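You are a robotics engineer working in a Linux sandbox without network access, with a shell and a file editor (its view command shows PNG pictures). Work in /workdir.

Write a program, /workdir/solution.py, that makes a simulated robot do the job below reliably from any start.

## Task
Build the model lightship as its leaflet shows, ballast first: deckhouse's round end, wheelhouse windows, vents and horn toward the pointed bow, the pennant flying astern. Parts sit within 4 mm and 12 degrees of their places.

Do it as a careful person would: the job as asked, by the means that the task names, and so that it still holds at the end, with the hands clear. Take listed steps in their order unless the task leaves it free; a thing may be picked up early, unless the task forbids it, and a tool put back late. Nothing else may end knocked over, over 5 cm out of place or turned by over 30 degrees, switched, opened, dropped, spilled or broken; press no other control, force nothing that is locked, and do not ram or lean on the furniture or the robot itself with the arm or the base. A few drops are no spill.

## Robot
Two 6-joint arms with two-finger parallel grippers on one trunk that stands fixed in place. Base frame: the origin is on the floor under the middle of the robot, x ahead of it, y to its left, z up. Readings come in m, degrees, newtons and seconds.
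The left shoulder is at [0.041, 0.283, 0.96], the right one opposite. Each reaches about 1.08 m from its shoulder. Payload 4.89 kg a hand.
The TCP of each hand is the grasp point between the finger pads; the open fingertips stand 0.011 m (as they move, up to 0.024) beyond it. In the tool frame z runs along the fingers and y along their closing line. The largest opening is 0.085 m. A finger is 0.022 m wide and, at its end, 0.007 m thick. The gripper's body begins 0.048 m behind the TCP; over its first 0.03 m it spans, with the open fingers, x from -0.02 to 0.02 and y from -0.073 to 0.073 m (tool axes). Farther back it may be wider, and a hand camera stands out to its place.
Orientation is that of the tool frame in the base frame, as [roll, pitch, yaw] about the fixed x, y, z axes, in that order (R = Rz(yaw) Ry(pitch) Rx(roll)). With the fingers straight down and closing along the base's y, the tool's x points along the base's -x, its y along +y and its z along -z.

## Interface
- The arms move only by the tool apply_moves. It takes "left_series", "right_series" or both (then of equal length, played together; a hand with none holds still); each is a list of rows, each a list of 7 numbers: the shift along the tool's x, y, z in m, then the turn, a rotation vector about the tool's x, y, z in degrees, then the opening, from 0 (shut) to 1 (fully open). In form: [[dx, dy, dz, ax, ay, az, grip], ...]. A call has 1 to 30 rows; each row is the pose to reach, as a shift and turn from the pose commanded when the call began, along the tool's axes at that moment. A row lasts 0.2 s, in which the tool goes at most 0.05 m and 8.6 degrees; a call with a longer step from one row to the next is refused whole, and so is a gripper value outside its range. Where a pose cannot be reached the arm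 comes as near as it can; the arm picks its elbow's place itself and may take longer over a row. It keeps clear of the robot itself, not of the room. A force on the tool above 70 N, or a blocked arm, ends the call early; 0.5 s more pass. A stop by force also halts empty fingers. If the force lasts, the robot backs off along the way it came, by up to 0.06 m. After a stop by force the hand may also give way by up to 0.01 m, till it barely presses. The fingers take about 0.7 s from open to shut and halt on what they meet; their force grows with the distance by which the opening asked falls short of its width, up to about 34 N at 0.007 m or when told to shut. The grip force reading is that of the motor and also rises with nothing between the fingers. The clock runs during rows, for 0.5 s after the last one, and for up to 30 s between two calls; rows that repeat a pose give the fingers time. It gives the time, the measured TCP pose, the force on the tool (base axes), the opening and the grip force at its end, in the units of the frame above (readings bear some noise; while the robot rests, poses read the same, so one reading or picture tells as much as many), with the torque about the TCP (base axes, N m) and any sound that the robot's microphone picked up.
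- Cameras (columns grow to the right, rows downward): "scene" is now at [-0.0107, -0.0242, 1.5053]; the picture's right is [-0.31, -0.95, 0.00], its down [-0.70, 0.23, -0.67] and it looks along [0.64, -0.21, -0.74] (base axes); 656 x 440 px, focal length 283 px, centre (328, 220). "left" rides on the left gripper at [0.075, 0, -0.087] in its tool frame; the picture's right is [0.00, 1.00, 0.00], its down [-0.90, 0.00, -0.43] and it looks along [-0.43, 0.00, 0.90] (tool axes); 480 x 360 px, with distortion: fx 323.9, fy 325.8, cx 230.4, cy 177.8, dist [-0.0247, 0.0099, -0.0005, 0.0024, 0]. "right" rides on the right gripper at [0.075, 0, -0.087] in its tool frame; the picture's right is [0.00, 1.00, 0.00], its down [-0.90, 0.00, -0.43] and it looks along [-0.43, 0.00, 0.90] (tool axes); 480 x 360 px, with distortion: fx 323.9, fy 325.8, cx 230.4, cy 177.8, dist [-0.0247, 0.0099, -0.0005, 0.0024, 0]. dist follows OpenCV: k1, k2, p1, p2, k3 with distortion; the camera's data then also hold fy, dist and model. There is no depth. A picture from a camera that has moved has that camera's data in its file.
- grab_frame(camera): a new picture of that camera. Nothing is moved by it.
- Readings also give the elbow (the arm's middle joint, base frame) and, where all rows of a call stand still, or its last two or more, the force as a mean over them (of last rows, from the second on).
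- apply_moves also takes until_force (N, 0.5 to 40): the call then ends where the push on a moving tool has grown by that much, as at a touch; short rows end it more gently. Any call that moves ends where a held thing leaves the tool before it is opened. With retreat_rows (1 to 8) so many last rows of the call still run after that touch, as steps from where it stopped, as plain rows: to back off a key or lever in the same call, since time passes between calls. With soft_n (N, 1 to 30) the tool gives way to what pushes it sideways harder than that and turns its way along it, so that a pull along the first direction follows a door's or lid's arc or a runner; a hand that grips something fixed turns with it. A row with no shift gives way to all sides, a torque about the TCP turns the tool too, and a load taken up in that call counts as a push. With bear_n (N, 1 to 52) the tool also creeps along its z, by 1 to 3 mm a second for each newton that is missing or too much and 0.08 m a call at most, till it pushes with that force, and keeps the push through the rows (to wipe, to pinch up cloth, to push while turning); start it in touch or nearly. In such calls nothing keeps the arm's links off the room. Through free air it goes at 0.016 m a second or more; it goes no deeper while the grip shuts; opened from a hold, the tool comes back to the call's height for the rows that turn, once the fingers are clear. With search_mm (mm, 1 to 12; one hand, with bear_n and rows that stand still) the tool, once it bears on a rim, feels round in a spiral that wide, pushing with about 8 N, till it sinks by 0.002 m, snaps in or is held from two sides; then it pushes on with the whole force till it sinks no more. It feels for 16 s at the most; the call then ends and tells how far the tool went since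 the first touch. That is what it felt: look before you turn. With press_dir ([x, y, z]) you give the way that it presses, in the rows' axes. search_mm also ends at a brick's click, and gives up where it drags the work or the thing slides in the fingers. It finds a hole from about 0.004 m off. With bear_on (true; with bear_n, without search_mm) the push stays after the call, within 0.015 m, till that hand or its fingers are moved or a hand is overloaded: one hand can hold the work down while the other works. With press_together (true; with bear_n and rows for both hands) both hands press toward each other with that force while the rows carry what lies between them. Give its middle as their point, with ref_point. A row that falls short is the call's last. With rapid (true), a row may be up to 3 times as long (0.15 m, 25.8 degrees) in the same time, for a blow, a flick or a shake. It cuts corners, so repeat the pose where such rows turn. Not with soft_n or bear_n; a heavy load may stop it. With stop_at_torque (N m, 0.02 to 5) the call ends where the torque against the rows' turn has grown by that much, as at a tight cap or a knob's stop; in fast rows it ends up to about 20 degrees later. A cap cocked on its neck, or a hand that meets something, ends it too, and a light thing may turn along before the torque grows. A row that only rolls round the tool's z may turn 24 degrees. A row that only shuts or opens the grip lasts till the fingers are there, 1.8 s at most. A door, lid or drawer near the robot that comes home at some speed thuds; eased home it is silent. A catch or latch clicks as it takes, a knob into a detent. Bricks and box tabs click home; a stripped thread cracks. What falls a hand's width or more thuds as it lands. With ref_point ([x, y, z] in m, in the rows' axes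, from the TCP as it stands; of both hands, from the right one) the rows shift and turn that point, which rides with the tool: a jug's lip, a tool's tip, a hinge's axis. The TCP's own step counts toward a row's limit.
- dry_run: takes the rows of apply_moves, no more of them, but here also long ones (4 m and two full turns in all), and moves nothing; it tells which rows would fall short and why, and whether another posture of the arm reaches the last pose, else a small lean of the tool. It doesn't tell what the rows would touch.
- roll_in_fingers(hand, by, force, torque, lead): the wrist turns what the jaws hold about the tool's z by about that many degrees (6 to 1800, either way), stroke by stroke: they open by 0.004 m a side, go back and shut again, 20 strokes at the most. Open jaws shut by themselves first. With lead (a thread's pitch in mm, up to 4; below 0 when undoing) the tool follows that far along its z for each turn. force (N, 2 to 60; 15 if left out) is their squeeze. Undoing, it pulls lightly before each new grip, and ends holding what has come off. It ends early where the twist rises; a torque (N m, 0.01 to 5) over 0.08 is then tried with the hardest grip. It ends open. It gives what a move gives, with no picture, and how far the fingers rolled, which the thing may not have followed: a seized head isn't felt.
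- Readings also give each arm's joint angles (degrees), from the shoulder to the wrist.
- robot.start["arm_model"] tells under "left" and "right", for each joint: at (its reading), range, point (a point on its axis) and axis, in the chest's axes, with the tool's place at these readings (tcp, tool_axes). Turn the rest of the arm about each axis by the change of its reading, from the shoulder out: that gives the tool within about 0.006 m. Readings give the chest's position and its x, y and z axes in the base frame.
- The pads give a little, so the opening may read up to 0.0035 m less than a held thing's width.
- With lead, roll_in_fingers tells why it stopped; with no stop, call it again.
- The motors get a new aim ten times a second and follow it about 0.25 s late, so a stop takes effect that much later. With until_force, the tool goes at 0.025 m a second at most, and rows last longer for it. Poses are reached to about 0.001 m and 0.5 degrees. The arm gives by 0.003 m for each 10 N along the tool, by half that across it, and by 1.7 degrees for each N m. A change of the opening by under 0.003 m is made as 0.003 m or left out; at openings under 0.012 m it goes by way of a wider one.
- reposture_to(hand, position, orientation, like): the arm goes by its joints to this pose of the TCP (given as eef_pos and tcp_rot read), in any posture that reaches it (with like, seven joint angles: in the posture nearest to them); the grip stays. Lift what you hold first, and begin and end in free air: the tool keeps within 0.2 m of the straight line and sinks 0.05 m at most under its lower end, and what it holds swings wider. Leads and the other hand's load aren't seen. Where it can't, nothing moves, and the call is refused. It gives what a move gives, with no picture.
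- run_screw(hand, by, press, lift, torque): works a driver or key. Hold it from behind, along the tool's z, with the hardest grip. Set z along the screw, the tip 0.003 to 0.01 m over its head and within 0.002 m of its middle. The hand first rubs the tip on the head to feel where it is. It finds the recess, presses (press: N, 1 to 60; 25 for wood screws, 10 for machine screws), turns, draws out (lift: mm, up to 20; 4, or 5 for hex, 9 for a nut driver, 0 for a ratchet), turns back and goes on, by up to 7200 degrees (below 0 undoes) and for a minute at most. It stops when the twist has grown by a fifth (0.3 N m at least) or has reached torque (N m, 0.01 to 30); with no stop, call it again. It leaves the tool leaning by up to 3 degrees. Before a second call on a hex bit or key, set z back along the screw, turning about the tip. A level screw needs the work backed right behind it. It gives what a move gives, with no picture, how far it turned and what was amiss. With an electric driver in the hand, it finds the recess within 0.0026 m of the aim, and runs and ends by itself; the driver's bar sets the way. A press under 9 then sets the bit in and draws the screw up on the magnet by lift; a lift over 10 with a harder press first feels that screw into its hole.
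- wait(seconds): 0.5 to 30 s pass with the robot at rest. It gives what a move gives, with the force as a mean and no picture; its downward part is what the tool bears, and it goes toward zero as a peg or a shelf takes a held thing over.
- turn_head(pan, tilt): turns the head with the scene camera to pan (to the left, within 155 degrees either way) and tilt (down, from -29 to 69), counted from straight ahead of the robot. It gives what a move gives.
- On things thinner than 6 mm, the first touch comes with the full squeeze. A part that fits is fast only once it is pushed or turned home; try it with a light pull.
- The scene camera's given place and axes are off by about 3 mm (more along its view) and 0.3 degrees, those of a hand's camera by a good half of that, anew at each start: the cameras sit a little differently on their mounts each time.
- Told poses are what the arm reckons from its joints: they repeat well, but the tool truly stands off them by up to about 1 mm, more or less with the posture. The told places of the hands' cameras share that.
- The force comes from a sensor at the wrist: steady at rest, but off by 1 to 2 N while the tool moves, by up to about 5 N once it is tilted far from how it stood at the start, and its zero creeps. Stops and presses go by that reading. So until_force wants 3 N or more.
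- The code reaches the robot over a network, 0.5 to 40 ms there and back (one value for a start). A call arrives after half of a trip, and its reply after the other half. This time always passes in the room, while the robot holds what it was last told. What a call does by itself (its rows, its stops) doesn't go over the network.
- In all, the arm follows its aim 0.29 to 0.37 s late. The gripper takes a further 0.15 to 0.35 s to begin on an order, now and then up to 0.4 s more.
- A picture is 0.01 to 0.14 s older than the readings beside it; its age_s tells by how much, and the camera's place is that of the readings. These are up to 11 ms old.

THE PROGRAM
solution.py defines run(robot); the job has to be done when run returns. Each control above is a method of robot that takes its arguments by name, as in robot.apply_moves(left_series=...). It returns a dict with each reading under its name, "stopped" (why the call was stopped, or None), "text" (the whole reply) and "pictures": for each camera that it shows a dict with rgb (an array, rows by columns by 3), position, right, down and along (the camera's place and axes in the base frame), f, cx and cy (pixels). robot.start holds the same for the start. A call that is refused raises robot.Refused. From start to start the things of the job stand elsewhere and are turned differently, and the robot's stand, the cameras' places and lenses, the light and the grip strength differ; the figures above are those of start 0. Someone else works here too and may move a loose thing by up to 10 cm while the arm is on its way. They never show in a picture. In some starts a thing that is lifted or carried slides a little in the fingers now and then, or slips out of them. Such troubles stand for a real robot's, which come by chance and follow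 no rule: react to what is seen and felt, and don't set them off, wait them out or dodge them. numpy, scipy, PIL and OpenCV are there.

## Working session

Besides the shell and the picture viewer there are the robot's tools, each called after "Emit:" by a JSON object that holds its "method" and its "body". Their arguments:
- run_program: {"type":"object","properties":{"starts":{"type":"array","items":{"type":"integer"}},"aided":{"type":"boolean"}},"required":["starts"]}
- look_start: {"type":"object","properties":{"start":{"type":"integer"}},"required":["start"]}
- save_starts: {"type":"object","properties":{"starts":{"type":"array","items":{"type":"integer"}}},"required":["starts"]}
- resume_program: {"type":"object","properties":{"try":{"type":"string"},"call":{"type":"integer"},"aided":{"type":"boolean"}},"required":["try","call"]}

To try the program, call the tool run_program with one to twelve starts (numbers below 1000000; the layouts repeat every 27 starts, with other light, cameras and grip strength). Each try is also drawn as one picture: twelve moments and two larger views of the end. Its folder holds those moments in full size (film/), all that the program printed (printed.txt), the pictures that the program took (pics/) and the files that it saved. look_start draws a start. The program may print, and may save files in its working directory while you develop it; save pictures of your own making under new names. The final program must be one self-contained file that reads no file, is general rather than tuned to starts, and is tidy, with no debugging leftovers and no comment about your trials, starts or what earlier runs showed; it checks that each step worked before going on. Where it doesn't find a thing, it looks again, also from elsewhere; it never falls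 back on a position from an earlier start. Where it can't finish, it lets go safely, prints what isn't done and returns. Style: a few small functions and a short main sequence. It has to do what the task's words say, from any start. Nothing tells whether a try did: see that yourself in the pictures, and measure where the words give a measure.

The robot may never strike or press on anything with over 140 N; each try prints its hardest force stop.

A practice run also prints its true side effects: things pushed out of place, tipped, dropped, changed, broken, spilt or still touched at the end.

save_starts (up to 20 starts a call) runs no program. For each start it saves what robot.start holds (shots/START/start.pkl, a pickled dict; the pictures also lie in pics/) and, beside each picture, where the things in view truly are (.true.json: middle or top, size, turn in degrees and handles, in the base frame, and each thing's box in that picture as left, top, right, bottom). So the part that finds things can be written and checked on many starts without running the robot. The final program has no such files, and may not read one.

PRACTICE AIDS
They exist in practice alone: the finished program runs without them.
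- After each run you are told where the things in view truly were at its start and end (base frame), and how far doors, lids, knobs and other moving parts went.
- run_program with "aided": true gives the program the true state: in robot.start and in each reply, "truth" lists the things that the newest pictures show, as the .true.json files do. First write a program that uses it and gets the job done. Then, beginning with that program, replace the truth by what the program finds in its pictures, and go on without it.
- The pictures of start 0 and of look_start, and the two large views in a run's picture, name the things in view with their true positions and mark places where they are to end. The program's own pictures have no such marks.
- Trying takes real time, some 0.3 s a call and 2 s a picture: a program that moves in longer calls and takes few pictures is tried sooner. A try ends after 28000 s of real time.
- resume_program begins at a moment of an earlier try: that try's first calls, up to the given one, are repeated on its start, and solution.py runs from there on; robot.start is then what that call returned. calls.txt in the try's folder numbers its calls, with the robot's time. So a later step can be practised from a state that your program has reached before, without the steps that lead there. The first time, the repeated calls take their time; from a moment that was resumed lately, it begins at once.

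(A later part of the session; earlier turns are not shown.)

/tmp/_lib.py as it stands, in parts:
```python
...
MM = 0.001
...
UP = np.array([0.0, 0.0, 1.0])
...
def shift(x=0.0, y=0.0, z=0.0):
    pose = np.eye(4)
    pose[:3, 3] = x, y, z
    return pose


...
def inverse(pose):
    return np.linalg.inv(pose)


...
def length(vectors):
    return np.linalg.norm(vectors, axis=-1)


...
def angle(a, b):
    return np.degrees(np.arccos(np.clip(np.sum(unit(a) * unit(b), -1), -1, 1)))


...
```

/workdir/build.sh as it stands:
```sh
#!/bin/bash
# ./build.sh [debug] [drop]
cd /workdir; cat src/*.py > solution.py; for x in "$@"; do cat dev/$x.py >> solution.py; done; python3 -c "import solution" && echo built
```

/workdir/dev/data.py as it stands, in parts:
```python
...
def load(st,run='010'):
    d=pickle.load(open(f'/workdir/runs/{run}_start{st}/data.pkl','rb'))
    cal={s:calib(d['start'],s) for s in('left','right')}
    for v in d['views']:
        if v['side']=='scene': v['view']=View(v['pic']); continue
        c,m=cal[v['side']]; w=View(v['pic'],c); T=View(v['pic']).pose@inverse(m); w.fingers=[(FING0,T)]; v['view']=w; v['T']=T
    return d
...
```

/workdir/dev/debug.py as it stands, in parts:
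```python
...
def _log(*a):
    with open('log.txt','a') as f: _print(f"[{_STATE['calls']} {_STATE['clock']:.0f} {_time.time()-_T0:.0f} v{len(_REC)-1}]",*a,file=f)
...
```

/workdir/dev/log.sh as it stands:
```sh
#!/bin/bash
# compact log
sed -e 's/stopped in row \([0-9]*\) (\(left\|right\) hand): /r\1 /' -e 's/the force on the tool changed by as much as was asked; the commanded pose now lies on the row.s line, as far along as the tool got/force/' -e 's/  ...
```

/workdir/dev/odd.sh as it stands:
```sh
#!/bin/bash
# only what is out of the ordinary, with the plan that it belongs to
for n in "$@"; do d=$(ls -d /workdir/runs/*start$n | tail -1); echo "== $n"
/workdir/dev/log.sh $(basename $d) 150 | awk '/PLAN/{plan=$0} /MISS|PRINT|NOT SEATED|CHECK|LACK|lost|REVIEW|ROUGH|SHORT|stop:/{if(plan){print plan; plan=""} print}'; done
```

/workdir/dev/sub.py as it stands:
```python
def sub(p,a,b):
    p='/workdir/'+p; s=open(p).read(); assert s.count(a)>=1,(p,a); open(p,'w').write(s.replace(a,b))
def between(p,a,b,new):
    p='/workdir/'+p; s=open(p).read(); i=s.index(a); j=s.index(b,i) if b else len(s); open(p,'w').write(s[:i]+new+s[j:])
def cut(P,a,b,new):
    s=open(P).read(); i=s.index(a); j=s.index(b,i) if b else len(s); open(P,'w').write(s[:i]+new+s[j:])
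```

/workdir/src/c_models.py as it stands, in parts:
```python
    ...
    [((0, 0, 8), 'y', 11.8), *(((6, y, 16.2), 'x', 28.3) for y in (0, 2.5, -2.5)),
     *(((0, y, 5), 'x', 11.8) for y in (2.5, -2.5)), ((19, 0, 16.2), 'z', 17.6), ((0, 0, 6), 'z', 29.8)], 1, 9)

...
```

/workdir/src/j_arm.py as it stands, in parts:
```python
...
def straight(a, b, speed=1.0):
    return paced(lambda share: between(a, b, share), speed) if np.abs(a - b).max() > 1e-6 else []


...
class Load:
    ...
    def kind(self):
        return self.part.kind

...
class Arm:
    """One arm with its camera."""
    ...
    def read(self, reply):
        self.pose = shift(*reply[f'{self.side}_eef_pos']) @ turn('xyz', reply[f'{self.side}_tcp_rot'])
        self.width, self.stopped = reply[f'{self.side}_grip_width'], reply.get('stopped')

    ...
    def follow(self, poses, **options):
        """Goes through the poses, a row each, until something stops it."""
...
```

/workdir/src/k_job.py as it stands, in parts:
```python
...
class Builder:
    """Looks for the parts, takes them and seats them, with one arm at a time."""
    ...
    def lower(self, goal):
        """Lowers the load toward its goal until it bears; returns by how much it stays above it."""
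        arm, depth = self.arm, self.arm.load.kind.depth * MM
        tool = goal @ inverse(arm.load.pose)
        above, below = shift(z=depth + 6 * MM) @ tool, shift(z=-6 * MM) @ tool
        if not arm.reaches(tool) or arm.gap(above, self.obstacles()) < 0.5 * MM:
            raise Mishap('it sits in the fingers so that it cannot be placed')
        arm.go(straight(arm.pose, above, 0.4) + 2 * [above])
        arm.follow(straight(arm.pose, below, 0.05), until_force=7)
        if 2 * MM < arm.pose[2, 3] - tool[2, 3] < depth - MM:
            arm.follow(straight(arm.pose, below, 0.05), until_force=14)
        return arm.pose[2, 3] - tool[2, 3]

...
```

Emit:
{"method": "run_program", "body": {"starts": [195,196,197,199,200,201]}}

```text
start 195: the program ran to its end; ended at 851 s after 502 calls; force stops 0; side effects: none; picture: runs/020_start195/film.png
truly, at the start (base frame, m): ballast block middle [0.768, 0.334, 0.762], turned -12.0 degrees; deckhouse middle [0.901, -0.32, 0.761], turned 71.0 degrees; blue pennant middle [0.567, 0.413, 0.783], turned 1.0 degrees; skylight middle [0.737, -0.005, 0.76], turned -162.0 degrees; mast middle [0.654, 0.431, 0.814], turned -84.0 degrees; lifeboat middle [0.619, 0.077, 0.762], turned -47.0 degrees; cowl vent middle [0.724, 0.093, 0.77], turned 149.0 degrees; ship funnel middle [0.68, -0.315, 0.782], turned 102.0 degrees; cowl vent middle [0.782, -0.254, 0.771], turned -141.0 degrees; wheelhouse middle [0.801, -0.301, 0.77], turned 89.0 degrees; mast middle [0.739, -0.314, 0.815], turned -84.0 degrees; fog horn middle [0.679, -0.207, 0.756], turned -9.0 degrees; windlass middle [0.66, -0.034, 0.764], turned -108.0 degrees; masthead lantern middle [0.697, 0.364, 0.764], turned -155.0 degrees; masthead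 lantern middle [0.875, 0.387, 0.764], turned -9.0 degrees; blue child t-shirt middle [0.735, 0.621, 0.762], its own corners (two of the hem, then the upper outer ends) [[0.688, 0.592, 0.743], [0.738, 0.628, 0.742], [0.774, 0.563, 0.741], [0.679, 0.731, 0.741]], the middle of its top edge [0.776, 0.661, 0.742], 22% lying open
truly, at the end (base frame, m): deckhouse middle [0.816, 0.077, 0.841], turned -83.0 degrees; blue pennant middle [0.793, 0.276, 0.851], turned -84.0 degrees; skylight middle [0.799, 0.224, 0.83], turned -83.0 degrees; mast middle [0.803, 0.184, 0.874], turned -108.0 degrees; lifeboat middle [0.809, 0.136, 0.86], turned -83.0 degrees; cowl vent middle [0.813, 0.1, 0.868], turned -83.0 degrees; ship funnel middle [0.816, 0.073, 0.88], turned 24.0 degrees; cowl vent middle [0.818, 0.049, 0.868], turned -83.0 degrees; wheelhouse middle [0.822, 0.016, 0.868], turned -83.0 degrees; mast middle [0.827, -0.031, 0.874], turned -76.0 degrees; fog horn middle [0.823, 0.011, 0.9], turned -83.0 degrees; windlass middle [0.832, -0.077, 0.833], turned -84.0 degrees; masthead lantern middle [0.827, -0.03, 0.947], turned -59.0 degrees; masthead lantern middle [0.803, 0.184, 0.947], turned -22.0 degrees
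The lightship is built.

start 196: the program ran to its end; ended at 830 s after 475 calls; force stops 0; side effects: none; picture: runs/020_start196/film.png
truly, at the start (base frame, m): ballast block middle [0.766, 0.353, 0.762], turned 133.0 degrees; deckhouse middle [0.851, -0.3, 0.761], turned 55.0 degrees; blue pennant middle [0.641, 0.401, 0.783], turned -75.0 degrees; skylight middle [0.508, 0.435, 0.756], turned 78.0 degrees; mast middle [0.599, 0.447, 0.814], turned -84.0 degrees; lifeboat middle [0.584, 0.188, 0.762], turned 76.0 degrees; cowl vent middle [0.828, 0.263, 0.77], turned 104.0 degrees; ship funnel middle [0.72, -0.298, 0.782], turned 180.0 degrees; cowl vent middle [0.85, -0.027, 0.771], turned 60.0 degrees; wheelhouse middle [0.714, -0.216, 0.77], turned 50.0 degrees; mast middle [0.673, -0.299, 0.815], turned -84.0 degrees; fog horn middle [0.597, -0.229, 0.756], turned 135.0 degrees; windlass middle [0.845, -0.16, 0.765], turned -95.0 degrees; masthead lantern middle [0.849, 0.342, 0.764], turned 53.0 degrees; masthead lantern middle [0.553, 0.345, 0.764], turned -73.0 degrees; lightship hull middle [0.755, 0.091, 0.791], turned -84.0 degrees
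truly, at the end (base frame, m): deckhouse middle [0.755, 0.091, 0.841], turned -85.0 degrees; blue pennant middle [0.735, 0.29, 0.851], turned -84.0 degrees; skylight middle [0.741, 0.238, 0.83], turned -84.0 degrees; mast middle [0.744, 0.198, 0.874], turned -107.0 degrees; lifeboat middle [0.75, 0.149, 0.86], turned 96.0 degrees; cowl vent middle [0.753, 0.113, 0.868], turned -85.0 degrees; ship funnel middle [0.756, 0.087, 0.88], turned -159.0 degrees; cowl vent middle [0.758, 0.062, 0.868], turned -85.0 degrees; wheelhouse middle [0.76, 0.029, 0.868], turned -85.0 degrees; mast middle [0.765, -0.016, 0.874], turned -38.0 degrees; fog horn middle [0.76, 0.023, 0.9], turned -85.0 degrees; windlass middle [0.77, -0.063, 0.833], turned -84.0 degrees; masthead lantern middle [0.765, -0.016, 0.947], turned 44.0 degrees; masthead lantern middle [0.743, 0.198, 0.947], turned -90.0 degrees
truly, parts that move: gift box right side turns from 90 (shut) to 0 (open) degrees: 0 at the start, 0 to 0 on the way, 0 at the end
fog horn: it has moved
The lightship is built.

start 197: the program ran to its end; ended at 848 s after 495 calls; force stops 0; side effects: none; picture: runs/020_start197/film.png
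truly, at the start (base frame, m): ballast block middle [0.904, 0.393, 0.762], turned 174.0 degrees; deckhouse middle [0.859, -0.309, 0.761], turned -90.0 degrees; blue pennant middle [0.561, 0.474, 0.783], turned 164.0 degrees; skylight middle [0.674, 0.406, 0.762], turned 100.0 degrees; mast middle [0.627, 0.442, 0.814], turned -86.0 degrees; lifeboat middle [0.607, 0.244, 0.762], turned -21.0 degrees; cowl vent middle [0.677, 0.072, 0.77], turned -81.0 degrees; ship funnel middle [0.857, -0.025, 0.782], turned 80.0 degrees; cowl vent middle [0.559, 0.283, 0.77], turned -86.0 degrees; wheelhouse middle [0.924, -0.177, 0.77], turned -4.0 degrees; mast middle [0.679, -0.307, 0.815], turned -86.0 degrees; fog horn middle [0.745, -0.301, 0.756], turned -117.0 degrees; windlass middle [0.625, -0.174, 0.764], turned -43.0 degrees; masthead lantern middle [0.724, 0.354, 0.764], turned -136.0 degrees; masthead lantern middle [0.847, 0.324, 0.764], turned 127.0 degrees; blue child t-shirt middle [0.716, 0.628, 0.762], its own corners (two of the hem, then the upper outer ends) [[0.668, 0.601, 0.743], [0.72, 0.634, 0.742], [0.753, 0.569, 0.741], [0.665, 0.74, 0.741]], the middle of its top edge [0.759, 0.666, 0.742], 22% lying open
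truly, at the end (base frame, m): deckhouse middle [0.773, 0.081, 0.841], turned -86.0 degrees; blue pennant middle [0.758, 0.28, 0.851], turned -86.0 degrees; skylight middle [0.762, 0.228, 0.83], turned 94.0 degrees; mast middle [0.765, 0.189, 0.874], turned -118.0 degrees; lifeboat middle [0.77, 0.14, 0.86], turned 94.0 degrees; cowl vent middle [0.775, 0.053, 0.868], turned -86.0 degrees; ship funnel middle [0.774, 0.077, 0.88], turned 149.0 degrees; cowl vent middle [0.772, 0.104, 0.868], turned -86.0 degrees; wheelhouse middle [0.777, 0.02, 0.868], turned -87.0 degrees; mast middle [0.78, -0.027, 0.874], turned -55.0 degrees; fog horn middle [0.777, 0.014, 0.9], turned -87.0 degrees; windlass middle [0.783, -0.074, 0.833], turned -86.0 degrees; masthead lantern middle [0.765, 0.189, 0.947], turned 177.0 degrees; masthead lantern middle [0.781, -0.028, 0.947], turned 104.0 degrees
lantern: it has moved
The lightship is built.

start 199: the program ran to its end; ended at 1096 s after 623 calls; force stops 0; side effects: none; picture: runs/020_start199/film.png
truly, at the start (base frame, m): ballast block middle [0.607, 0.255, 0.762], turned -137.0 degrees; deckhouse middle [0.75, -0.328, 0.761], turned -98.0 degrees; blue pennant middle [0.592, 0.311, 0.783], turned -30.0 degrees; skylight middle [0.553, 0.142, 0.756], turned -112.0 degrees; mast middle [0.662, 0.41, 0.814], turned -94.0 degrees; lifeboat middle [0.623, 0.033, 0.762], turned 105.0 degrees; cowl vent middle [0.692, 0.216, 0.77], turned -23.0 degrees; ship funnel middle [0.525, -0.285, 0.776], turned -39.0 degrees; cowl vent middle [0.566, -0.249, 0.77], turned 176.0 degrees; wheelhouse middle [0.557, -0.177, 0.77], turned -29.0 degrees; mast middle [0.609, -0.338, 0.815], turned -94.0 degrees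; fog horn middle [0.536, 0.092, 0.747], turned -126.0 degrees; windlass middle [0.684, -0.246, 0.765], turned 136.0 degrees; masthead lantern middle [0.707, 0.289, 0.764], turned -177.0 degrees; masthead lantern middle [0.83, 0.269, 0.764], turned 180.0 degrees; lightship hull middle [0.755, 0.032, 0.791], turned -94.0 degrees
truly, at the end (base frame, m): deckhouse middle [0.756, 0.032, 0.841], turned -93.0 degrees; blue pennant middle [0.77, 0.231, 0.851], turned -94.0 degrees; skylight middle [0.766, 0.179, 0.83], turned 86.0 degrees; mast middle [0.762, 0.14, 0.874], turned -111.0 degrees; lifeboat middle [0.759, 0.091, 0.86], turned 88.0 degrees; cowl vent middle [0.757, 0.054, 0.868], turned -94.0 degrees; ship funnel middle [0.755, 0.028, 0.88], turned -10.0 degrees; cowl vent middle [0.754, 0.004, 0.868], turned -94.0 degrees; wheelhouse middle [0.752, -0.029, 0.868], turned -94.0 degrees; mast middle [0.747, -0.076, 0.874], turned -53.0 degrees; fog horn middle [0.751, -0.035, 0.9], turned -94.0 degrees; windlass middle [0.744, -0.122, 0.833], turned 86.0 degrees; masthead lantern middle [0.762, 0.14, 0.947], turned -171.0 degrees; masthead lantern middle [0.747, -0.076, 0.947], turned 86.0 degrees
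deckhouse: the right arm stopped short: stopped in row 5 (right hand): the held thing left the tool; the commanded pose is now the measured one
lifeboat: it has moved
fog horn: the right arm stopped short: stopped in row 11 (right hand): the held thing left the tool; the commanded pose is now the measured one
fog horn: the left arm stopped short: stopped in row 13 (left hand): the held thing left the tool; the commanded pose is now the measured one
The lightship is built.

start 200: the program ran to its end; ended at 827 s after 493 calls; force stops 0; side effects: none; picture: runs/020_start200/film.png
truly, at the start (base frame, m): ballast block middle [0.927, 0.309, 0.762], turned -98.0 degrees; deckhouse middle [0.733, -0.356, 0.761], turned 60.0 degrees; blue pennant middle [0.779, 0.277, 0.783], turned 65.0 degrees; skylight middle [0.579, 0.256, 0.756], turned 14.0 degrees; mast middle [0.682, 0.385, 0.814], turned -94.0 degrees; lifeboat middle [0.594, 0.117, 0.762], turned 130.0 degrees; cowl vent middle [0.685, 0.059, 0.77], turned 30.0 degrees; ship funnel middle [0.854, -0.074, 0.782], turned 178.0 degrees; cowl vent middle [0.686, -0.17, 0.77], turned 31.0 degrees; wheelhouse middle [0.846, -0.363, 0.77], turned 178.0 degrees; mast middle [0.629, -0.363, 0.815], turned -94.0 degrees; fog horn middle [0.856, -0.286, 0.756], turned 93.0 degrees; windlass middle [0.577, -0.236, 0.764], turned -110.0 degrees; masthead lantern middle [0.635, 0.302, 0.764], turned -139.0 degrees; masthead lantern middle [0.59, 0.419, 0.758], turned 162.0 degrees; lightship hull middle [0.775, 0.008, 0.791], turned -94.0 degrees
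truly, at the end (base frame, m): deckhouse middle [0.776, 0.007, 0.841], turned -94.0 degrees; blue pennant middle [0.789, 0.207, 0.851], turned -94.0 degrees; skylight middle [0.786, 0.155, 0.83], turned -94.0 degrees; mast middle [0.783, 0.115, 0.874], turned -120.0 degrees; lifeboat middle [0.78, 0.066, 0.86], turned 86.0 degrees; cowl vent middle [0.777, 0.029, 0.868], turned -95.0 degrees; ship funnel middle [0.776, 0.003, 0.88], turned -176.0 degrees; cowl vent middle [0.773, -0.021, 0.868], turned -95.0 degrees; wheelhouse middle [0.771, -0.054, 0.868], turned -94.0 degrees; mast middle [0.767, -0.1, 0.874], turned -81.0 degrees; fog horn middle [0.77, -0.06, 0.9], turned -94.0 degrees; windlass middle [0.764, -0.147, 0.833], turned -94.0 degrees; masthead lantern middle [0.767, -0.099, 0.947], turned -63.0 degrees; masthead lantern middle [0.783, 0.115, 0.947], turned 125.0 degrees
The lightship is built.

start 201: the program ran to its end; ended at 930 s after 537 calls; force stops 0; side effects: none; picture: runs/020_start201/film.png
truly, at the start (base frame, m): ballast block middle [0.762, 0.223, 0.762], turned -117.0 degrees; deckhouse middle [0.884, -0.328, 0.761], turned -170.0 degrees; blue pennant middle [0.627, 0.23, 0.783], turned -89.0 degrees; skylight middle [0.629, 0.154, 0.762], turned -122.0 degrees; mast middle [0.665, 0.317, 0.814], turned -84.0 degrees; cowl vent middle [0.917, 0.036, 0.77], turned -1.0 degrees; ship funnel middle [0.904, -0.39, 0.782], turned -141.0 degrees; cowl vent middle [0.889, -0.275, 0.771], turned 114.0 degrees; wheelhouse middle [0.636, -0.129, 0.77], turned 164.0 degrees; mast middle [0.748, -0.429, 0.815], turned -84.0 degrees; fog horn middle [0.683, -0.338, 0.756], turned 97.0 degrees; windlass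 middle [0.929, -0.245, 0.765], turned 65.0 degrees; masthead lantern middle [0.869, 0.283, 0.764], turned -95.0 degrees; masthead lantern middle [0.933, 0.249, 0.764], turned 102.0 degrees; lightship hull middle [0.825, -0.038, 0.791], turned -84.0 degrees
truly, at the end (base frame, m): deckhouse middle [0.826, -0.038, 0.841], turned -84.0 degrees; blue pennant middle [0.804, 0.161, 0.851], turned -84.0 degrees; skylight middle [0.809, 0.109, 0.83], turned 97.0 degrees; mast middle [0.814, 0.069, 0.874], turned -90.0 degrees; lifeboat middle [0.82, 0.021, 0.86], turned -83.0 degrees; cowl vent middle [0.823, -0.016, 0.868], turned -83.0 degrees; ship funnel middle [0.826, -0.042, 0.88], turned -105.0 degrees; cowl vent middle [0.829, -0.066, 0.868], turned -84.0 degrees; wheelhouse middle [0.832, -0.1, 0.868], turned -84.0 degrees; mast middle [0.837, -0.145, 0.874], turned -72.0 degrees; fog horn middle [0.832, -0.105, 0.9], turned -84.0 degrees; windlass middle [0.842, -0.192, 0.833], turned 96.0 degrees; masthead lantern middle [0.814, 0.069, 0.947], turned -112.0 degrees; masthead lantern middle [0.837, -0.145, 0.947], turned 73.0 degrees
truly, parts that move: gift box right side turns from 90 (shut) to 0 (open) degrees: 0 at the start, 0 to 0 on the way, 0 at the end; gift box right front ear turns from 90 (shut) to 0 (open) degrees: -0 at the start, -0 to -0 on the way, -0 at the end
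skylight: the fingers shut to 0 mm, not on it
The lightship is built.
```

```bash
cd /workdir; dev/odd.sh 195 196 197 199 200 201
```

```text
== 195
[202 357 763 v49] PLAN wheelhouse R cost 1.8 (grasp 0.6 w40) lean 15,15 tilt 0 from [374.1 -56.9 24.5] 1s
[219 393 869 v52] stop: r6 force [-1.1, 1.0, 0.6] | 
[335 580 1285 v78] PLAN skylight R cost 2.2 (grasp 0.8 w30) lean 14,14 tilt 46 from [72.8 -87.4 14.5] STOP at [-9.7 -172.3 16. ] tilt 46 4s
[346 609 1346 v79] MISS [-2.8 0.3 -3.3]mm [0.1 -0.1 0.3]d
[463 795 1802 v105] PLAN lantern L cost 0.1 (grasp 0.0 w24) lean 0,0 tilt 0 from [-301.1 93.9 18.7] 0s
[500 845 1918 v115] REVIEW [] [0.81, 0.72, 0.81, 0.82, 0.82, 0.87, 0.88, 0.81, 0.81, 0.83, 0.71, 0.79, 0.72, 0.84]
[502 851 1925 v115] PRINT The lightship is built.
== 196
[234 426 912 v55] PLAN fog horn R cost 6.2 (grasp 2.6 w12) lean 44,0 tilt 44 from [303.6 -188.8 7.5] 1s
[237 438 926 v56] PRINT fog horn: it has moved
[436 773 1686 v100] PLAN lantern L cost 0.2 (grasp 0.0 w24) lean 1,0 tilt 1 from [-273. -176.3 18.4] 0s
[473 824 1813 v110] REVIEW [] [0.82, 0.74, 0.82, 0.81, 0.85, 0.84, 0.9, 0.82, 0.84, 0.79, 0.73, 0.77, 0.74, 0.83]
[475 830 1821 v110] PRINT The lightship is built.
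== 197
[227 400 855 v55] PLAN fog horn R cost 1.2 (grasp 0.6 w12) lean 1,1 tilt 44 from [379.5 -53.9 10.3] STOP at [-0.1 -175.8 12.7] tilt 44 4s
[239 433 918 v56] MISS [3.2 0.1 -2.6]mm [0. 0.1 -0. ]d
[303 542 1161 v70] PLAN windlass R cost 1.4 (grasp 0.8 w17) lean 1,0 tilt 1 from [244.4 -165. 19.4] 1s
[318 566 1218 v73] MISS [0.1 0.5 11.1]mm [0.2 -0. 0. ]d
[437 759 1710 v101] PLAN lantern L cost 0.1 (grasp 0.0 w24) lean 0,0 tilt 0 from [-275.9 -29.9 19. ] 0s
[440 765 1726 v102] PRINT lantern: it has moved
[455 786 1757 v106] PLAN lantern L cost 0.1 (grasp 0.0 w24) lean 0,0 tilt 0 from [-283. 21.2 18.9] 0s
[493 841 1886 v116] REVIEW [] [0.82, 0.7, 0.8, 0.83, 0.84, 0.86, 0.88, 0.78, 0.82, 0.78, 0.72, 0.81, 0.74, 0.83]
[495 848 1896 v116] PRINT The lightship is built.
== 199
[72 141 278 v19] PLAN deckhouse R cost 0.4 (grasp 0.0 w50) lean 0,0 tilt 0 from [360.2 20.1 15.4] 2s
[81 163 317 v20] stop: r5 the held thing left the tool; the commanded pose is now the measured one [0.1, -0.9, 0.0] | 
[81 163 317 v20] PRINT deckhouse: the right arm stopped short: r5 the held thing left the tool; the commanded pose is now the measured one
[90 176 336 v22] CHECK FAILED 2 e0.20
[179 327 637 v44] PLAN lifeboat L cost 4.3 (grasp 1.2 w21) lean 30,30 tilt 0 from [9. -132.2 16.1] 2s
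[182 335 653 v45] PRINT lifeboat: it has moved
[279 499 979 v67] PLAN fog horn R cost 4.6 (grasp 4.4 w18) lean 4,4 tilt 87 from [-44.6 -223.7 1.6] STOP at [1.2 -165.1 11. ] tilt 87 7s
[289 527 1020 v68] stop: r11 the held thing left the tool; the commanded pose is now the measured one [-0.1, 0.2, 0.0] | 
[289 527 1020 v68] PRINT fog horn: the right arm stopped short: r11 the held thing left the tool; the commanded pose is now the measured one
[305 549 1129 v72] PLAN fog horn L cost 5.1 (grasp 4.4 w18) lean 3,3 tilt 88 from [-14.3 -202.9 3.1] STOP at [9.5 -177.5 11.1] tilt 88 3s
[314 574 1171 v73] stop: r13 the held thing left the tool; the commanded pose is now the measured one [-0.1, 0.1, 0.0] | 
[314 574 1171 v73] PRINT fog horn: the left arm stopped short: r13 the held thing left the tool; the commanded pose is now the measured one
[329 594 1209 v77] PLAN fog horn R cost 10.0 (grasp 3.6 w28) lean 29,60 tilt 88 from [-35.1 -169.1 7.4] STOP at [-90. -120. 20.] tilt 0 5s
[347 634 1291 v80] MISS [0.4 0. 8.7]mm [0.2 -0.1 -0.1]d
[352 641 1314 v81] MISS [0.3 0.3 9.1]mm [-0.5 -0.1 -0.1]d
[357 647 1339 v82] MISS [0. -0.5 9. ]mm [-0.3 0.1 0. ]d
[362 653 1360 v83] MISS [0.3 0.7 8.8]mm [0.1 -0.1 0.2]d
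[367 659 1382 v84] MISS [0.2 -0.3 8.9]mm [-0.4 -0.2 -0.2]d
[372 665 1406 v85] MISS [-0. 0.1 9.5]mm [-0.2 -0.1 0. ]d
[377 672 1431 v86] MISS [0. 0.3 9.4]mm [-0.4 -0.1 0.1]d
[382 678 1456 v87] MISS [0.3 -0.2 9.5]mm [-0.4 0.1 0.1]d
[584 1033 2238 v132] PLAN lantern L cost 0.1 (grasp 0.0 w24) lean 1,0 tilt 1 from [-253.1 -66. 18.6] 0s
[622 1092 2357 v142] REVIEW [] [0.82, 0.71, 0.81, 0.83, 0.85, 0.88, 0.85, 0.82, 0.84, 0.82, 0.72, 0.76, 0.8, 0.8]
[623 1096 2361 v142] PRINT The lightship is built.
== 200
[233 404 844 v55] PLAN fog horn R cost 7.8 (grasp 2.6 w12) lean 27,15 tilt 42 from [287.5 101.3 10. ] 1s
[250 434 923 v58] stop: r6 force [0.3, 0.8, 1.7] | 
[288 500 1048 v67] PLAN windlass R cost 1.4 (grasp 0.8 w17) lean 0,0 tilt 0 from [257.6 -181. 19.3] 1s
[303 524 1106 v70] MISS [0.1 -0.1 11. ]mm [-0.2 0.1 -0. ]d
[319 550 1175 v74] PLAN skylight L cost 2.0 (grasp 1.4 w30) lean 0,0 tilt 0 from [-234.3 -212.7 11.1] 1s
[336 581 1231 v77] MISS [-0.9 -0. 12.4]mm [0.1 0.4 0. ]d
[341 587 1253 v78] MISS [-0.9 -0.2 12.4]mm [-0.4 0.2 0.1]d
[346 594 1271 v79] MISS [-0.2 0.1 12.6]mm [0.3 0.2 0.1]d
[351 600 1290 v80] MISS [-0.4 0.4 13.2]mm [0.2 0.1 -0. ]d
[356 606 1308 v81] MISS [-0. 0.7 12.2]mm [0. -0.1 0. ]d
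[361 612 1328 v82] MISS [-0.2 0.2 13.2]mm [-0. 0.2 0.1]d
[453 761 1695 v104] PLAN lantern L cost 0.2 (grasp 0.0 w24) lean 0,0 tilt 0 from [-397. -213.4 13.3] 0s
[491 821 1821 v114] REVIEW [] [0.81, 0.71, 0.79, 0.81, 0.86, 0.78, 0.87, 0.81, 0.83, 0.78, 0.75, 0.77, 0.8, 0.81]
[493 827 1828 v114] PRINT The lightship is built.
== 201
[339 592 1261 v78] PLAN skylight L cost 2.1 (grasp 1.4 w30) lean 0,0 tilt 0 from [-212.1 -174. 16.6] 1s
[345 604 1284 v79] PRINT skylight: the fingers shut to 0 mm, not on it
[442 780 1687 v100] PLAN mast L cost 0.2 (grasp 0.0 w16) lean 0,0 tilt 0 from [-370. -120. 68.4] 0s
[457 803 1745 v103] MISS [-1.3 -0.5 18.7]mm [-0.2 0.3 0.3]d
[497 865 1917 v113] PLAN lantern L cost 0.2 (grasp 0.0 w24) lean 0,0 tilt 0 from [-314.2 79. 18.6] 0s
[536 925 2040 v123] REVIEW [] [0.81, 0.72, 0.82, 0.83, 0.87, 0.89, 0.88, 0.84, 0.85, 0.84, 0.73, 0.8, 0.83, 0.81]
[537 930 2044 v123] PRINT The lightship is built.
```

View /workdir/runs/020_start199/film.png

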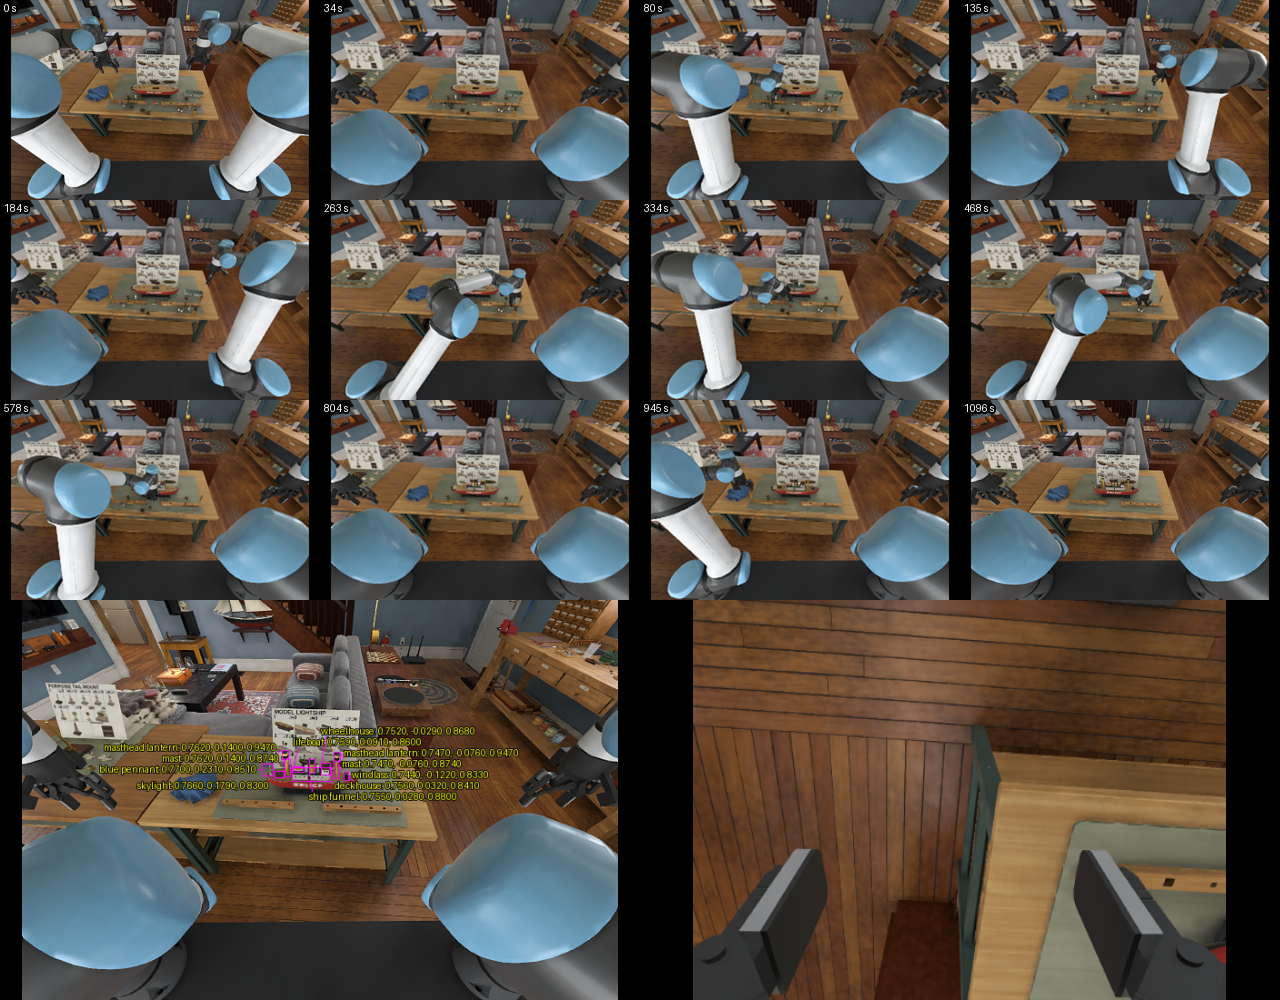

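```bash
cd /workdir && dev/log.sh 020_start199 170 | awk -F'[][ ]' '$2>=275 && $2<=412' | grep -v "board e"; echo; dev/log.sh 020_start200 170 | awk -F'[][ ]' '$2>=288 && $2<=372'; echo; dev/log.sh 020_start201 170 | awk -F'[][ ]' '$2>=339 && $2<=362'; grep -h "fog horn.*w18" runs/0*/log.txt | cut -c1-130
```

```text
[279 499 972 v67] search fog horn q0.99 c2.2 e0.76 at [-44.6 -223.7 1.6] tilt 87
[279 499 979 v67] PLAN fog horn R cost 4.6 (grasp 4.4 w18) lean 4,4 tilt 87 from [-44.6 -223.7 1.6] STOP at [1.2 -165.1 11. ] tilt 87 7s
[284 518 1002 v68] pregrasp q0.94 e0.75 [-0.2 -0.3 0.2]mm [1.4 0.1 1.5]d
[288 524 1013 v68] taken w17.2
[289 527 1020 v68] stop: r11 the held thing left the tool; the commanded pose is now the measured one [-0.1, 0.2, 0.0] | 
[289 527 1020 v68] PRINT fog horn: the right arm stopped short: r11 the held thing left the tool; the commanded pose is now the measured one
[289 527 1020 v68] MISHAP
[299 539 1109 v70] search fog horn q0.90 c2.0 e0.71 at [-14.9 -203.6 2.9] tilt 84
[305 549 1125 v72] search fog horn q0.93 c2.3 e0.70 at [-14.3 -202.8 3.1] tilt 89
[305 549 1129 v72] PLAN fog horn L cost 5.1 (grasp 4.4 w18) lean 3,3 tilt 88 from [-14.3 -202.9 3.1] STOP at [9.5 -177.5 11.1] tilt 88 3s
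[309 564 1147 v73] pregrasp q1.02 e0.75 [0.9 0.3 -1.1]mm [-0.6 -0.6 -0.3]d
[313 571 1163 v73] taken w17.2
[314 574 1171 v73] stop: r13 the held thing left the tool; the commanded pose is now the measured one [-0.1, 0.1, 0.0] | 
[314 574 1171 v73] PRINT fog horn: the left arm stopped short: r13 the held thing left the tool; the commanded pose is now the measured one
[314 574 1171 v73] MISHAP
[323 586 1190 v75] search fog horn q1.02 c2.3 e0.79 at [-34.8 -169.4 8.1] tilt 88
[329 594 1203 v77] search fog horn q1.05 c2.6 e0.79 at [-35.1 -169.1 7.4] tilt 88
[329 594 1209 v77] PLAN fog horn R cost 10.0 (grasp 3.6 w28) lean 29,60 tilt 88 from [-35.1 -169.1 7.4] STOP at [-90. -120. 20.] tilt 0 5s
[334 613 1236 v78] pregrasp q0.97 e0.73 [0.1 -0.3 -0.8]mm [0.9 -0.5 -0.5]d
[338 620 1255 v78] taken w28.4
[345 630 1279 v80] load mid [-0.8 0.1 1.6] rot [-2.8 -0.4 1.9] e0.72/0.73
[347 634 1291 v80] MISS [0.4 0. 8.7]mm [0.2 -0.1 -0.1]d
[350 637 1298 v81] load mid [-0.8 -0.1 -0.1] rot [0.7 -0.1 -1. ] e0.76/0.76
[352 641 1314 v81] MISS [0.3 0.3 9.1]mm [-0.5 -0.1 -0.1]d
[355 643 1324 v82] load mid [0.1 0.4 0.1] rot [0.4 0.1 -1.2] e0.73/0.74
[357 647 1339 v82] MISS [0. -0.5 9. ]mm [-0.3 0.1 0. ]d
[360 649 1347 v83] load mid [-0.5 -0.2 -0. ] rot [0.3 0.1 -0.8] e0.77/0.77
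[362 653 1360 v83] MISS [0.3 0.7 8.8]mm [0.1 -0.1 0.2]d
[365 655 1367 v84] load mid [-0.2 -0.3 -0.1] rot [0.2 0.2 -0.5] e0.74/0.75
[367 659 1382 v84] MISS [0.2 -0.3 8.9]mm [-0.4 -0.2 -0.2]d
[370 662 1392 v85] load mid [-0.6 0.3 -0.1] rot [0.8 -0.1 -1. ] e0.75/0.76
[372 665 1406 v85] MISS [-0. 0.1 9.5]mm [-0.2 -0.1 0. ]d
[375 668 1416 v86] load mid [0.1 -0.5 -0. ] rot [-0.2 0.2 -0.1] e0.75/0.76
[377 672 1431 v86] MISS [0. 0.3 9.4]mm [-0.4 -0.1 0.1]d
[380 674 1439 v87] load mid [-0.2 -0. -0. ] rot [0. 0.2 0. ] e0.78/0.78
[382 678 1456 v87] MISS [0.3 -0.2 9.5]mm [-0.4 0.1 0.1]d
[385 680 1463 v88] load mid [-0.3 0.1 -0.1] rot [0.1 0.1 -0.1] e0.74/0.75
[387 685 1481 v88] lower [-0.2 -0.2 0.5]mm [-0.4 -0.1 -0. ]d
[398 706 1526 v90] search fog horn q0.78 c0.7 e0.71 at [-95.5 -119. 29. ] tilt 6
[398 706 1526 v90] PLAN fog horn R cost 2.1 (grasp 1.4 w28) lean 6,0 tilt 6 from [-95.5 -119. 29. ] 0s
[403 729 1557 v91] pregrasp q0.88 e0.73 [1.2 0.9 -0.9]mm [2.2 -2.1 -0.7]d
[407 736 1575 v91] taken w28.0

[288 500 1046 v67] board e0.75 [-1.2 0. 0.5]mm [-0. 0. -0.]d
[288 500 1047 v67] search windlass q0.96 c1.8 e0.78 at [257.6 -181. 19.3] tilt 0
[288 500 1048 v67] PLAN windlass R cost 1.4 (grasp 0.8 w17) lean 0,0 tilt 0 from [257.6 -181. 19.3] 1s
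[291 507 1058 v68] pregrasp q0.96 e0.77 [-0.1 -0.1 -0.2]mm [-1.2 0.6 -0.6]d
[295 514 1074 v68] taken w16.1
[301 520 1091 v70] load mid [0.4 -0.4 0.1] rot [-0.3 0.7 0.5] e0.72/0.72
[301 520 1091 v70] board e0.90 [0.9 -0.1 0.1]mm [-0. -0. 0.1]d
[303 524 1106 v70] MISS [0.1 -0.1 11. ]mm [-0.2 0.1 -0. ]d
[306 527 1114 v71] load mid [-0.1 0.2 0.1] rot [0.1 0.4 -0.3] e0.75/0.76
[308 532 1133 v71] lower [0.1 0.2 0.7]mm [0.2 -0.1 0.2]d
[312 536 1153 v72] seated windlass [-0.3 -0. -0.1]mm [0. -0.4 0.3]d e0.79/0.78
[319 550 1172 v74] board e0.76 [-0.3 -0.2 0.2]mm [-0. 0. -0.1]d
[319 550 1174 v74] search skylight q0.99 c2.3 e0.76 at [-234.3 -212.7 11.1] tilt 0
[319 550 1175 v74] PLAN skylight L cost 2.0 (grasp 1.4 w30) lean 0,0 tilt 0 from [-234.3 -212.7 11.1] 1s
[323 560 1189 v75] pregrasp q1.01 e0.79 [0.1 0.1 -0.3]mm [-0.5 0. -0.1]d
[327 567 1198 v75] taken w29.9
[334 577 1218 v77] load mid [0.6 -0.1 0.3] rot [-0.1 0. 0.1] e0.76/0.79
[334 577 1218 v77] board e0.79 [0.6 0.6 -0.6]mm [0.1 -0. 0. ]d
[336 581 1231 v77] MISS [-0.9 -0. 12.4]mm [0.1 0.4 0. ]d
[339 584 1243 v78] load mid [-0.1 0.1 0.1] rot [0.1 0. -0. ] e0.78/0.79
[341 587 1253 v78] MISS [-0.9 -0.2 12.4]mm [-0.4 0.2 0.1]d
[344 590 1261 v79] load mid [-0.3 0. 0.1] rot [-0.1 -0. -0. ] e0.79/0.79
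[346 594 1271 v79] MISS [-0.2 0.1 12.6]mm [0.3 0.2 0.1]d
[349 596 1276 v80] load mid [-0.4 -0.6 0.1] rot [-0. 0. -0.1] e0.77/0.78
[351 600 1290 v80] MISS [-0.4 0.4 13.2]mm [0.2 0.1 -0. ]d
[354 602 1296 v81] load mid [0.2 0.5 0.1] rot [0.2 -0.2 -0. ] e0.78/0.79
[356 606 1308 v81] MISS [-0. 0.7 12.2]mm [0. -0.1 0. ]d
[359 609 1316 v82] load mid [-0.4 -0.3 0. ] rot [0.1 -0.2 -0.1] e0.80/0.80
[361 612 1328 v82] MISS [-0.2 0.2 13.2]mm [-0. 0.2 0.1]d
[364 615 1342 v83] load mid [-0.3 0.3 0. ] rot [0.1 -0.1 0.1] e0.80/0.80
[366 620 1357 v83] lower [0.3 0.1 0.6]mm [-0.2 0.1 -0.4]d
[370 624 1376 v84] seated skylight [-0. 0.1 1. ]mm [-0.3 0. -0.4]d e0.78/0.78

[339 592 1258 v78] board e0.81 [0.1 -0.4 -0.5]mm [0. -0. 0.]d
[339 592 1260 v78] search skylight q1.03 c2.7 e0.76 at [-212.1 -174. 16.6] tilt 0
[339 592 1261 v78] PLAN skylight L cost 2.1 (grasp 1.4 w30) lean 0,0 tilt 0 from [-212.1 -174. 16.6] 1s
[342 599 1268 v79] pregrasp q1.07 e0.79 [-0.3 -0.1 0.2]mm [0.2 0.2 -0. ]d
[345 604 1284 v79] PRINT skylight: the fingers shut to 0 mm, not on it
[345 604 1284 v79] MISHAP
[355 617 1304 v81] board e0.80 [0.3 0.2 0.1]mm [-0. -0. 0.]d
[355 617 1306 v81] search skylight q1.03 c2.6 e0.77 at [-120. -170.1 14. ] tilt 52
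[361 626 1319 v83] board e0.80 [-0.5 0.5 -0.6]mm [0. -0. 0.]d
[361 626 1321 v83] search skylight q1.06 c2.8 e0.78 at [-120.1 -170. 14.1] tilt 53
[361 626 1330 v83] PLAN skylight R cost 2.6 (grasp 0.6 w34) lean 23,30 tilt 53 from [-120.1 -170. 14.1] STOP at [-237. -120. 20.] tilt 0 9s
[257 441 723 v60] PLAN fog horn R cost 5.3 (grasp 4.4 w18) lean 5,5 tilt 89 from [ 306.  -203.3    4.8] STOP at [ -14.5 -183.7    
[269 478 830 v61] PLAN fog horn L cost 5.5 (grasp 4.4 w18) lean 5,5 tilt 89 from [ 137.9 -203.1    4.7] STOP at [  -4.7 -183.3    
[279 499 979 v67] PLAN fog horn R cost 4.6 (grasp 4.4 w18) lean 4,4 tilt 87 from [ -44.6 -223.7    1.6] STOP at [   1.2 -165.1   1
[305 549 1129 v72] PLAN fog horn L cost 5.1 (grasp 4.4 w18) lean 3,3 tilt 88 from [ -14.3 -202.9    3.1] STOP at [   9.5 -177.5   
```

```bash
cd /workdir && cat dev/inhand.py | head -40; sed -n 1,60p dev/lib.py
```

```text
import sys; sys.path.insert(0,'/workdir/dev')
from rec import *
def cases(name):
    R=Run(name); last=None
    for k,r in enumerate(R.rec):
        if r['load'] is not None and 'aim' in r['tag']:
            first=last is None or not np.array_equal(last,r['nominal']); last=r['nominal']
            yield R,k,first
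if __name__=='__main__':
  for name in sys.argv[1:]:
    for R,k,first in cases(name):
        if not first: continue
        r=R.rec[k]; kind=R.held(k); sh=kind.shape; nom=r['tool']@r['nominal']; c=moved(nom,sh.middle); t=R.truth(k,kind,c)
        if not t: print(name,k,kind.name,'no truth'); continue
        d=(np.array(t['centre'])-c)@r['tool'][:3,:3]*1000
        v=[R.view(k).within(r['tool'])]
        p,e=fit(sh,r['nominal'],v,(0.7,0.3,0.7,1,3,1),spreads=(1.5,.8,.4,.3))
        d2=(np.array(t['centre'])-moved(r['tool']@p,sh.middle))@r['tool'][:3,:3]*1000
        rv=np.degrees(rotation_vector(p@inverse(r['nominal'])))
        tt=min(t['tilt'],180-t['tilt']) if kind is BALLAST else t['tilt']
        if length(d)>1.6 or length(d2)>1.6 or abs(tt-angle(nom[:3,2],UP))>2 or length(rv)>2.5:
          print(name,k,kind.name,f"w{r['width']*1000:.0f} lean{angle(r['tool'][:3,2],-UP):.0f}",'true-nom',d.round(1),'tilt',tt,f'nom {angle(nom[:3,2],UP):.0f}','| fit err',d2.round(1),'rot',rv.round(1),f'e{e:.2f}')
import glob
_src=''.join(open(f).read() for f in sorted(glob.glob('/workdir/src/*.py')))
open('/tmp/_lib.py','w').write(_src)
exec(compile(_src,'/tmp/_lib.py','exec'))
np.set_printoptions(precision=2,suppress=True,linewidth=160)
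def overlay(view,items,S=320,r=None,at=None,flip=False,text=''):
    shape,pose=items[0]
    c=moved(pose,shape.middle) if at is None else at
    uv=view.project(c); r=r or shape.radius*1.15*view.focal/view.local(c)[2]; k=S/2/r
    s=-1 if flip else 1
    M=np.array([[s*k,0,S/2-s*k*uv[0]],[0,s*k,S/2-s*k*uv[1]]])
    im=cv2.warpAffine(np.clip(255*(view.image[...,::-1]/255)**0.75,0,255).astype('u1'),M,(S,S),flags=cv2.INTER_CUBIC)
    for (shape,pose),col in zip(items,[(0,255,0),(255,0,255),(255,255,0)]+[(0,255,255)]*30):
        p,t,w=shape.outline(moved(inverse(pose),view.eye)); P=moved(pose,p)
        if not len(P): continue
        ok=view.shows(P)
        for q,ww in zip(view.project(P)[ok]@M[:,:2].T+M[:,2],w[ok]):
            x,y=int(round(q[0])),int(round(q[1]))
            if 0<=x<S-1 and 0<=y<S-1: im[y:y+1+(S>300),x:x+1+(S>300)]=col
    cv2.putText(im,text,(3,12),0,0.42,(0,255,255),1)
    return im
def sheet(ims,cols=6,path='/tmp/m.png'):
    S=ims[0].shape[0]; M=np.zeros((S*((len(ims)+cols-1)//cols),S*cols,3),np.uint8)
    for k,i in enumerate(ims): M[k//cols*S:k//cols*S+S,k%cols*S:k%cols*S+S]=i
    cv2.imwrite(path,M)
def tcp_of(r,side):
    return shift(*r[side+'_eef_pos'])@turn('xyz',r[side+'_tcp_rot'])
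def fit_params(make,params,obs,sigma,rounds=5,slack=(3,3,3,5,5,5),spreads=(1,0.7,0.5,0.4,0.3,0.3,0.3,0.3),spacing=1.5,prior=None):
    """obs: list of [pose,views,others,slack]; joint GN over params with poses eliminated"""
    names=list(params); p=np.array([params[n] for n in names],float); p0=p.copy()
    for it in range(rounds):
        sp=spreads[it]*MM
        shape=Shape(make(**dict(zip(names,p))),spacing)
        alts=[]
        for k in range(len(p)):
            q=p.copy(); q[k]+=0.05; alts.append(make(**dict(zip(names,q))))
        base=make(**dict(zip(names,p))); V=np.vstack([s[1] for s in base])*MM; dV=np.array([(np.vstack([s[1] for s in a])*MM-V)/0.05 for a in alts])
        # displacement field of edge samples via segment end points
        segs=[];off=0
        for s in base:
            h=ConvexHull(s[1]*MM)
            for f,c in np.ndindex(h.neighbors.shape):
                nn=h.equations[[f,h.neighbors[f,c]],:3]
                if f<h.neighbors[f,c] and nn[0]@nn[1]<0.9999:
                    i,j=np.delete(h.simplices[f],c); cnt=int(np.ceil(length(h.points[j]-h.points[i])/(spacing*MM)))
                    segs+=[(off+i,off+j,(a+.5)/cnt) for a in range(cnt)]
            off+=len(s[1])
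        segs=np.array(segs); I=segs[:,0].astype(int);J=segs[:,1].astype(int);A=segs[:,2:]
        dE=dV[:,I]*(1-A)+dV[:,J]*A
        from scipy.spatial import cKDTree
        tree=cKDTree(shape.edge)
        N=np.eye(len(p))/sigma**2; g=(p0-p)/sigma**2; sc=[]
        for o in obs:
            if len(o)<5: o.append(o[0].copy())
            o[0],s_=fit(shape,o[0],o[1],o[3],o[2],spreads=(sp/MM*2,sp/MM)); sc.append(s_)
            n=np.zeros((6+len(p),)*2); b=np.zeros(6+len(p)); piv=moved(o[0],shape.middle)
            st=(np.array(o[3])*np.repeat([MM,np.pi/180],3))**-2.0
            n[:6,:6]+=np.diag(st); b[:6]-=st*np.append(piv-moved(o[4],shape.middle),rotation_vector(o[0]@inverse(o[4])))
            for v in o[1]:
                e=Edges(v,shape,o[0],2.5*sp,o[2])
```

```bash
cd /workdir && export OMP_NUM_THREADS=1; python3 - <<'E'
exec(open('/workdir/dev/sub.py').read())
sub('src/c_models.py',"((19, 0, 16.2), 'z', 17.6), ((0, 0, 6), 'z', 29.8)]","((0, 0, 6), 'z', 29.8)]")
sub('src/k_job.py','''        if 2 * MM < arm.pose[2, 3] - tool[2, 3] < depth - MM:
            arm.follow(straight(arm.pose, below, 0.05), until_force=14)
''','''        *aside, left = (arm.pose - tool)[:3, 3]
        if left > 2 * MM and (left < depth - MM or length(aside) > 0.4 * MM):
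            guided = shift(*aside) @ arm.pose
            arm.follow([guided] + straight(guided, shift(z=-left - 6 * MM) @ guided, 0.05), until_force=14)
''')
sub('src/k_job.py','''        """Lowers the load toward its goal until it bears; returns by how much it stays above it."""''','''        """Lowers the load toward its goal until it bears; returns by how much it stays above it.

        If it has entered, or a chamfer pushes it aside, a firmer push follows that lead.
        """''')
E
cat > dev/offset.py <<'E'


# ======== practice: aim beside the seat
_MAX=30
_insert=Builder.insert
_rng=np.random.default_rng(5)
def _off_insert(s,goal):
    a=_rng.random()*6.283; o=_rng.uniform(.8,1.9)*MM*np.array([np.cos(a),np.sin(a),0]); _STATE['true']=goal
    _log('OFFSET',s.arm.load.kind.name,o[:2]*1000,f'lean {angle(s.arm.pose[:3,2],-UP):.0f} z-dir',s.arm.pose[:2,2])
    try: _insert(s,shift(*o)@goal)
    finally: _STATE['true']=None
Builder.insert=_off_insert
_follow=Arm.follow
def _f2(s,poses,**k):
    _follow(s,poses,**k)
    if k.get('until_force') in (7,14) and _STATE.get('true') is not None:
        t=(_STATE['true']@inverse(s.load.pose))[:3,3]
        _log('PUSH',k['until_force'],'aim',(poses[-1][:2,3]-t[:2])*1000,'defl',(s.pose-poses[-1])[:2,3]*1000,f'left {(s.pose[2,3]-t[2])*1000:.1f}',_STATE['last'][s.side+'_force'])
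Arm.follow=_f2
E
./build.sh debug offset
```

```text
built
```

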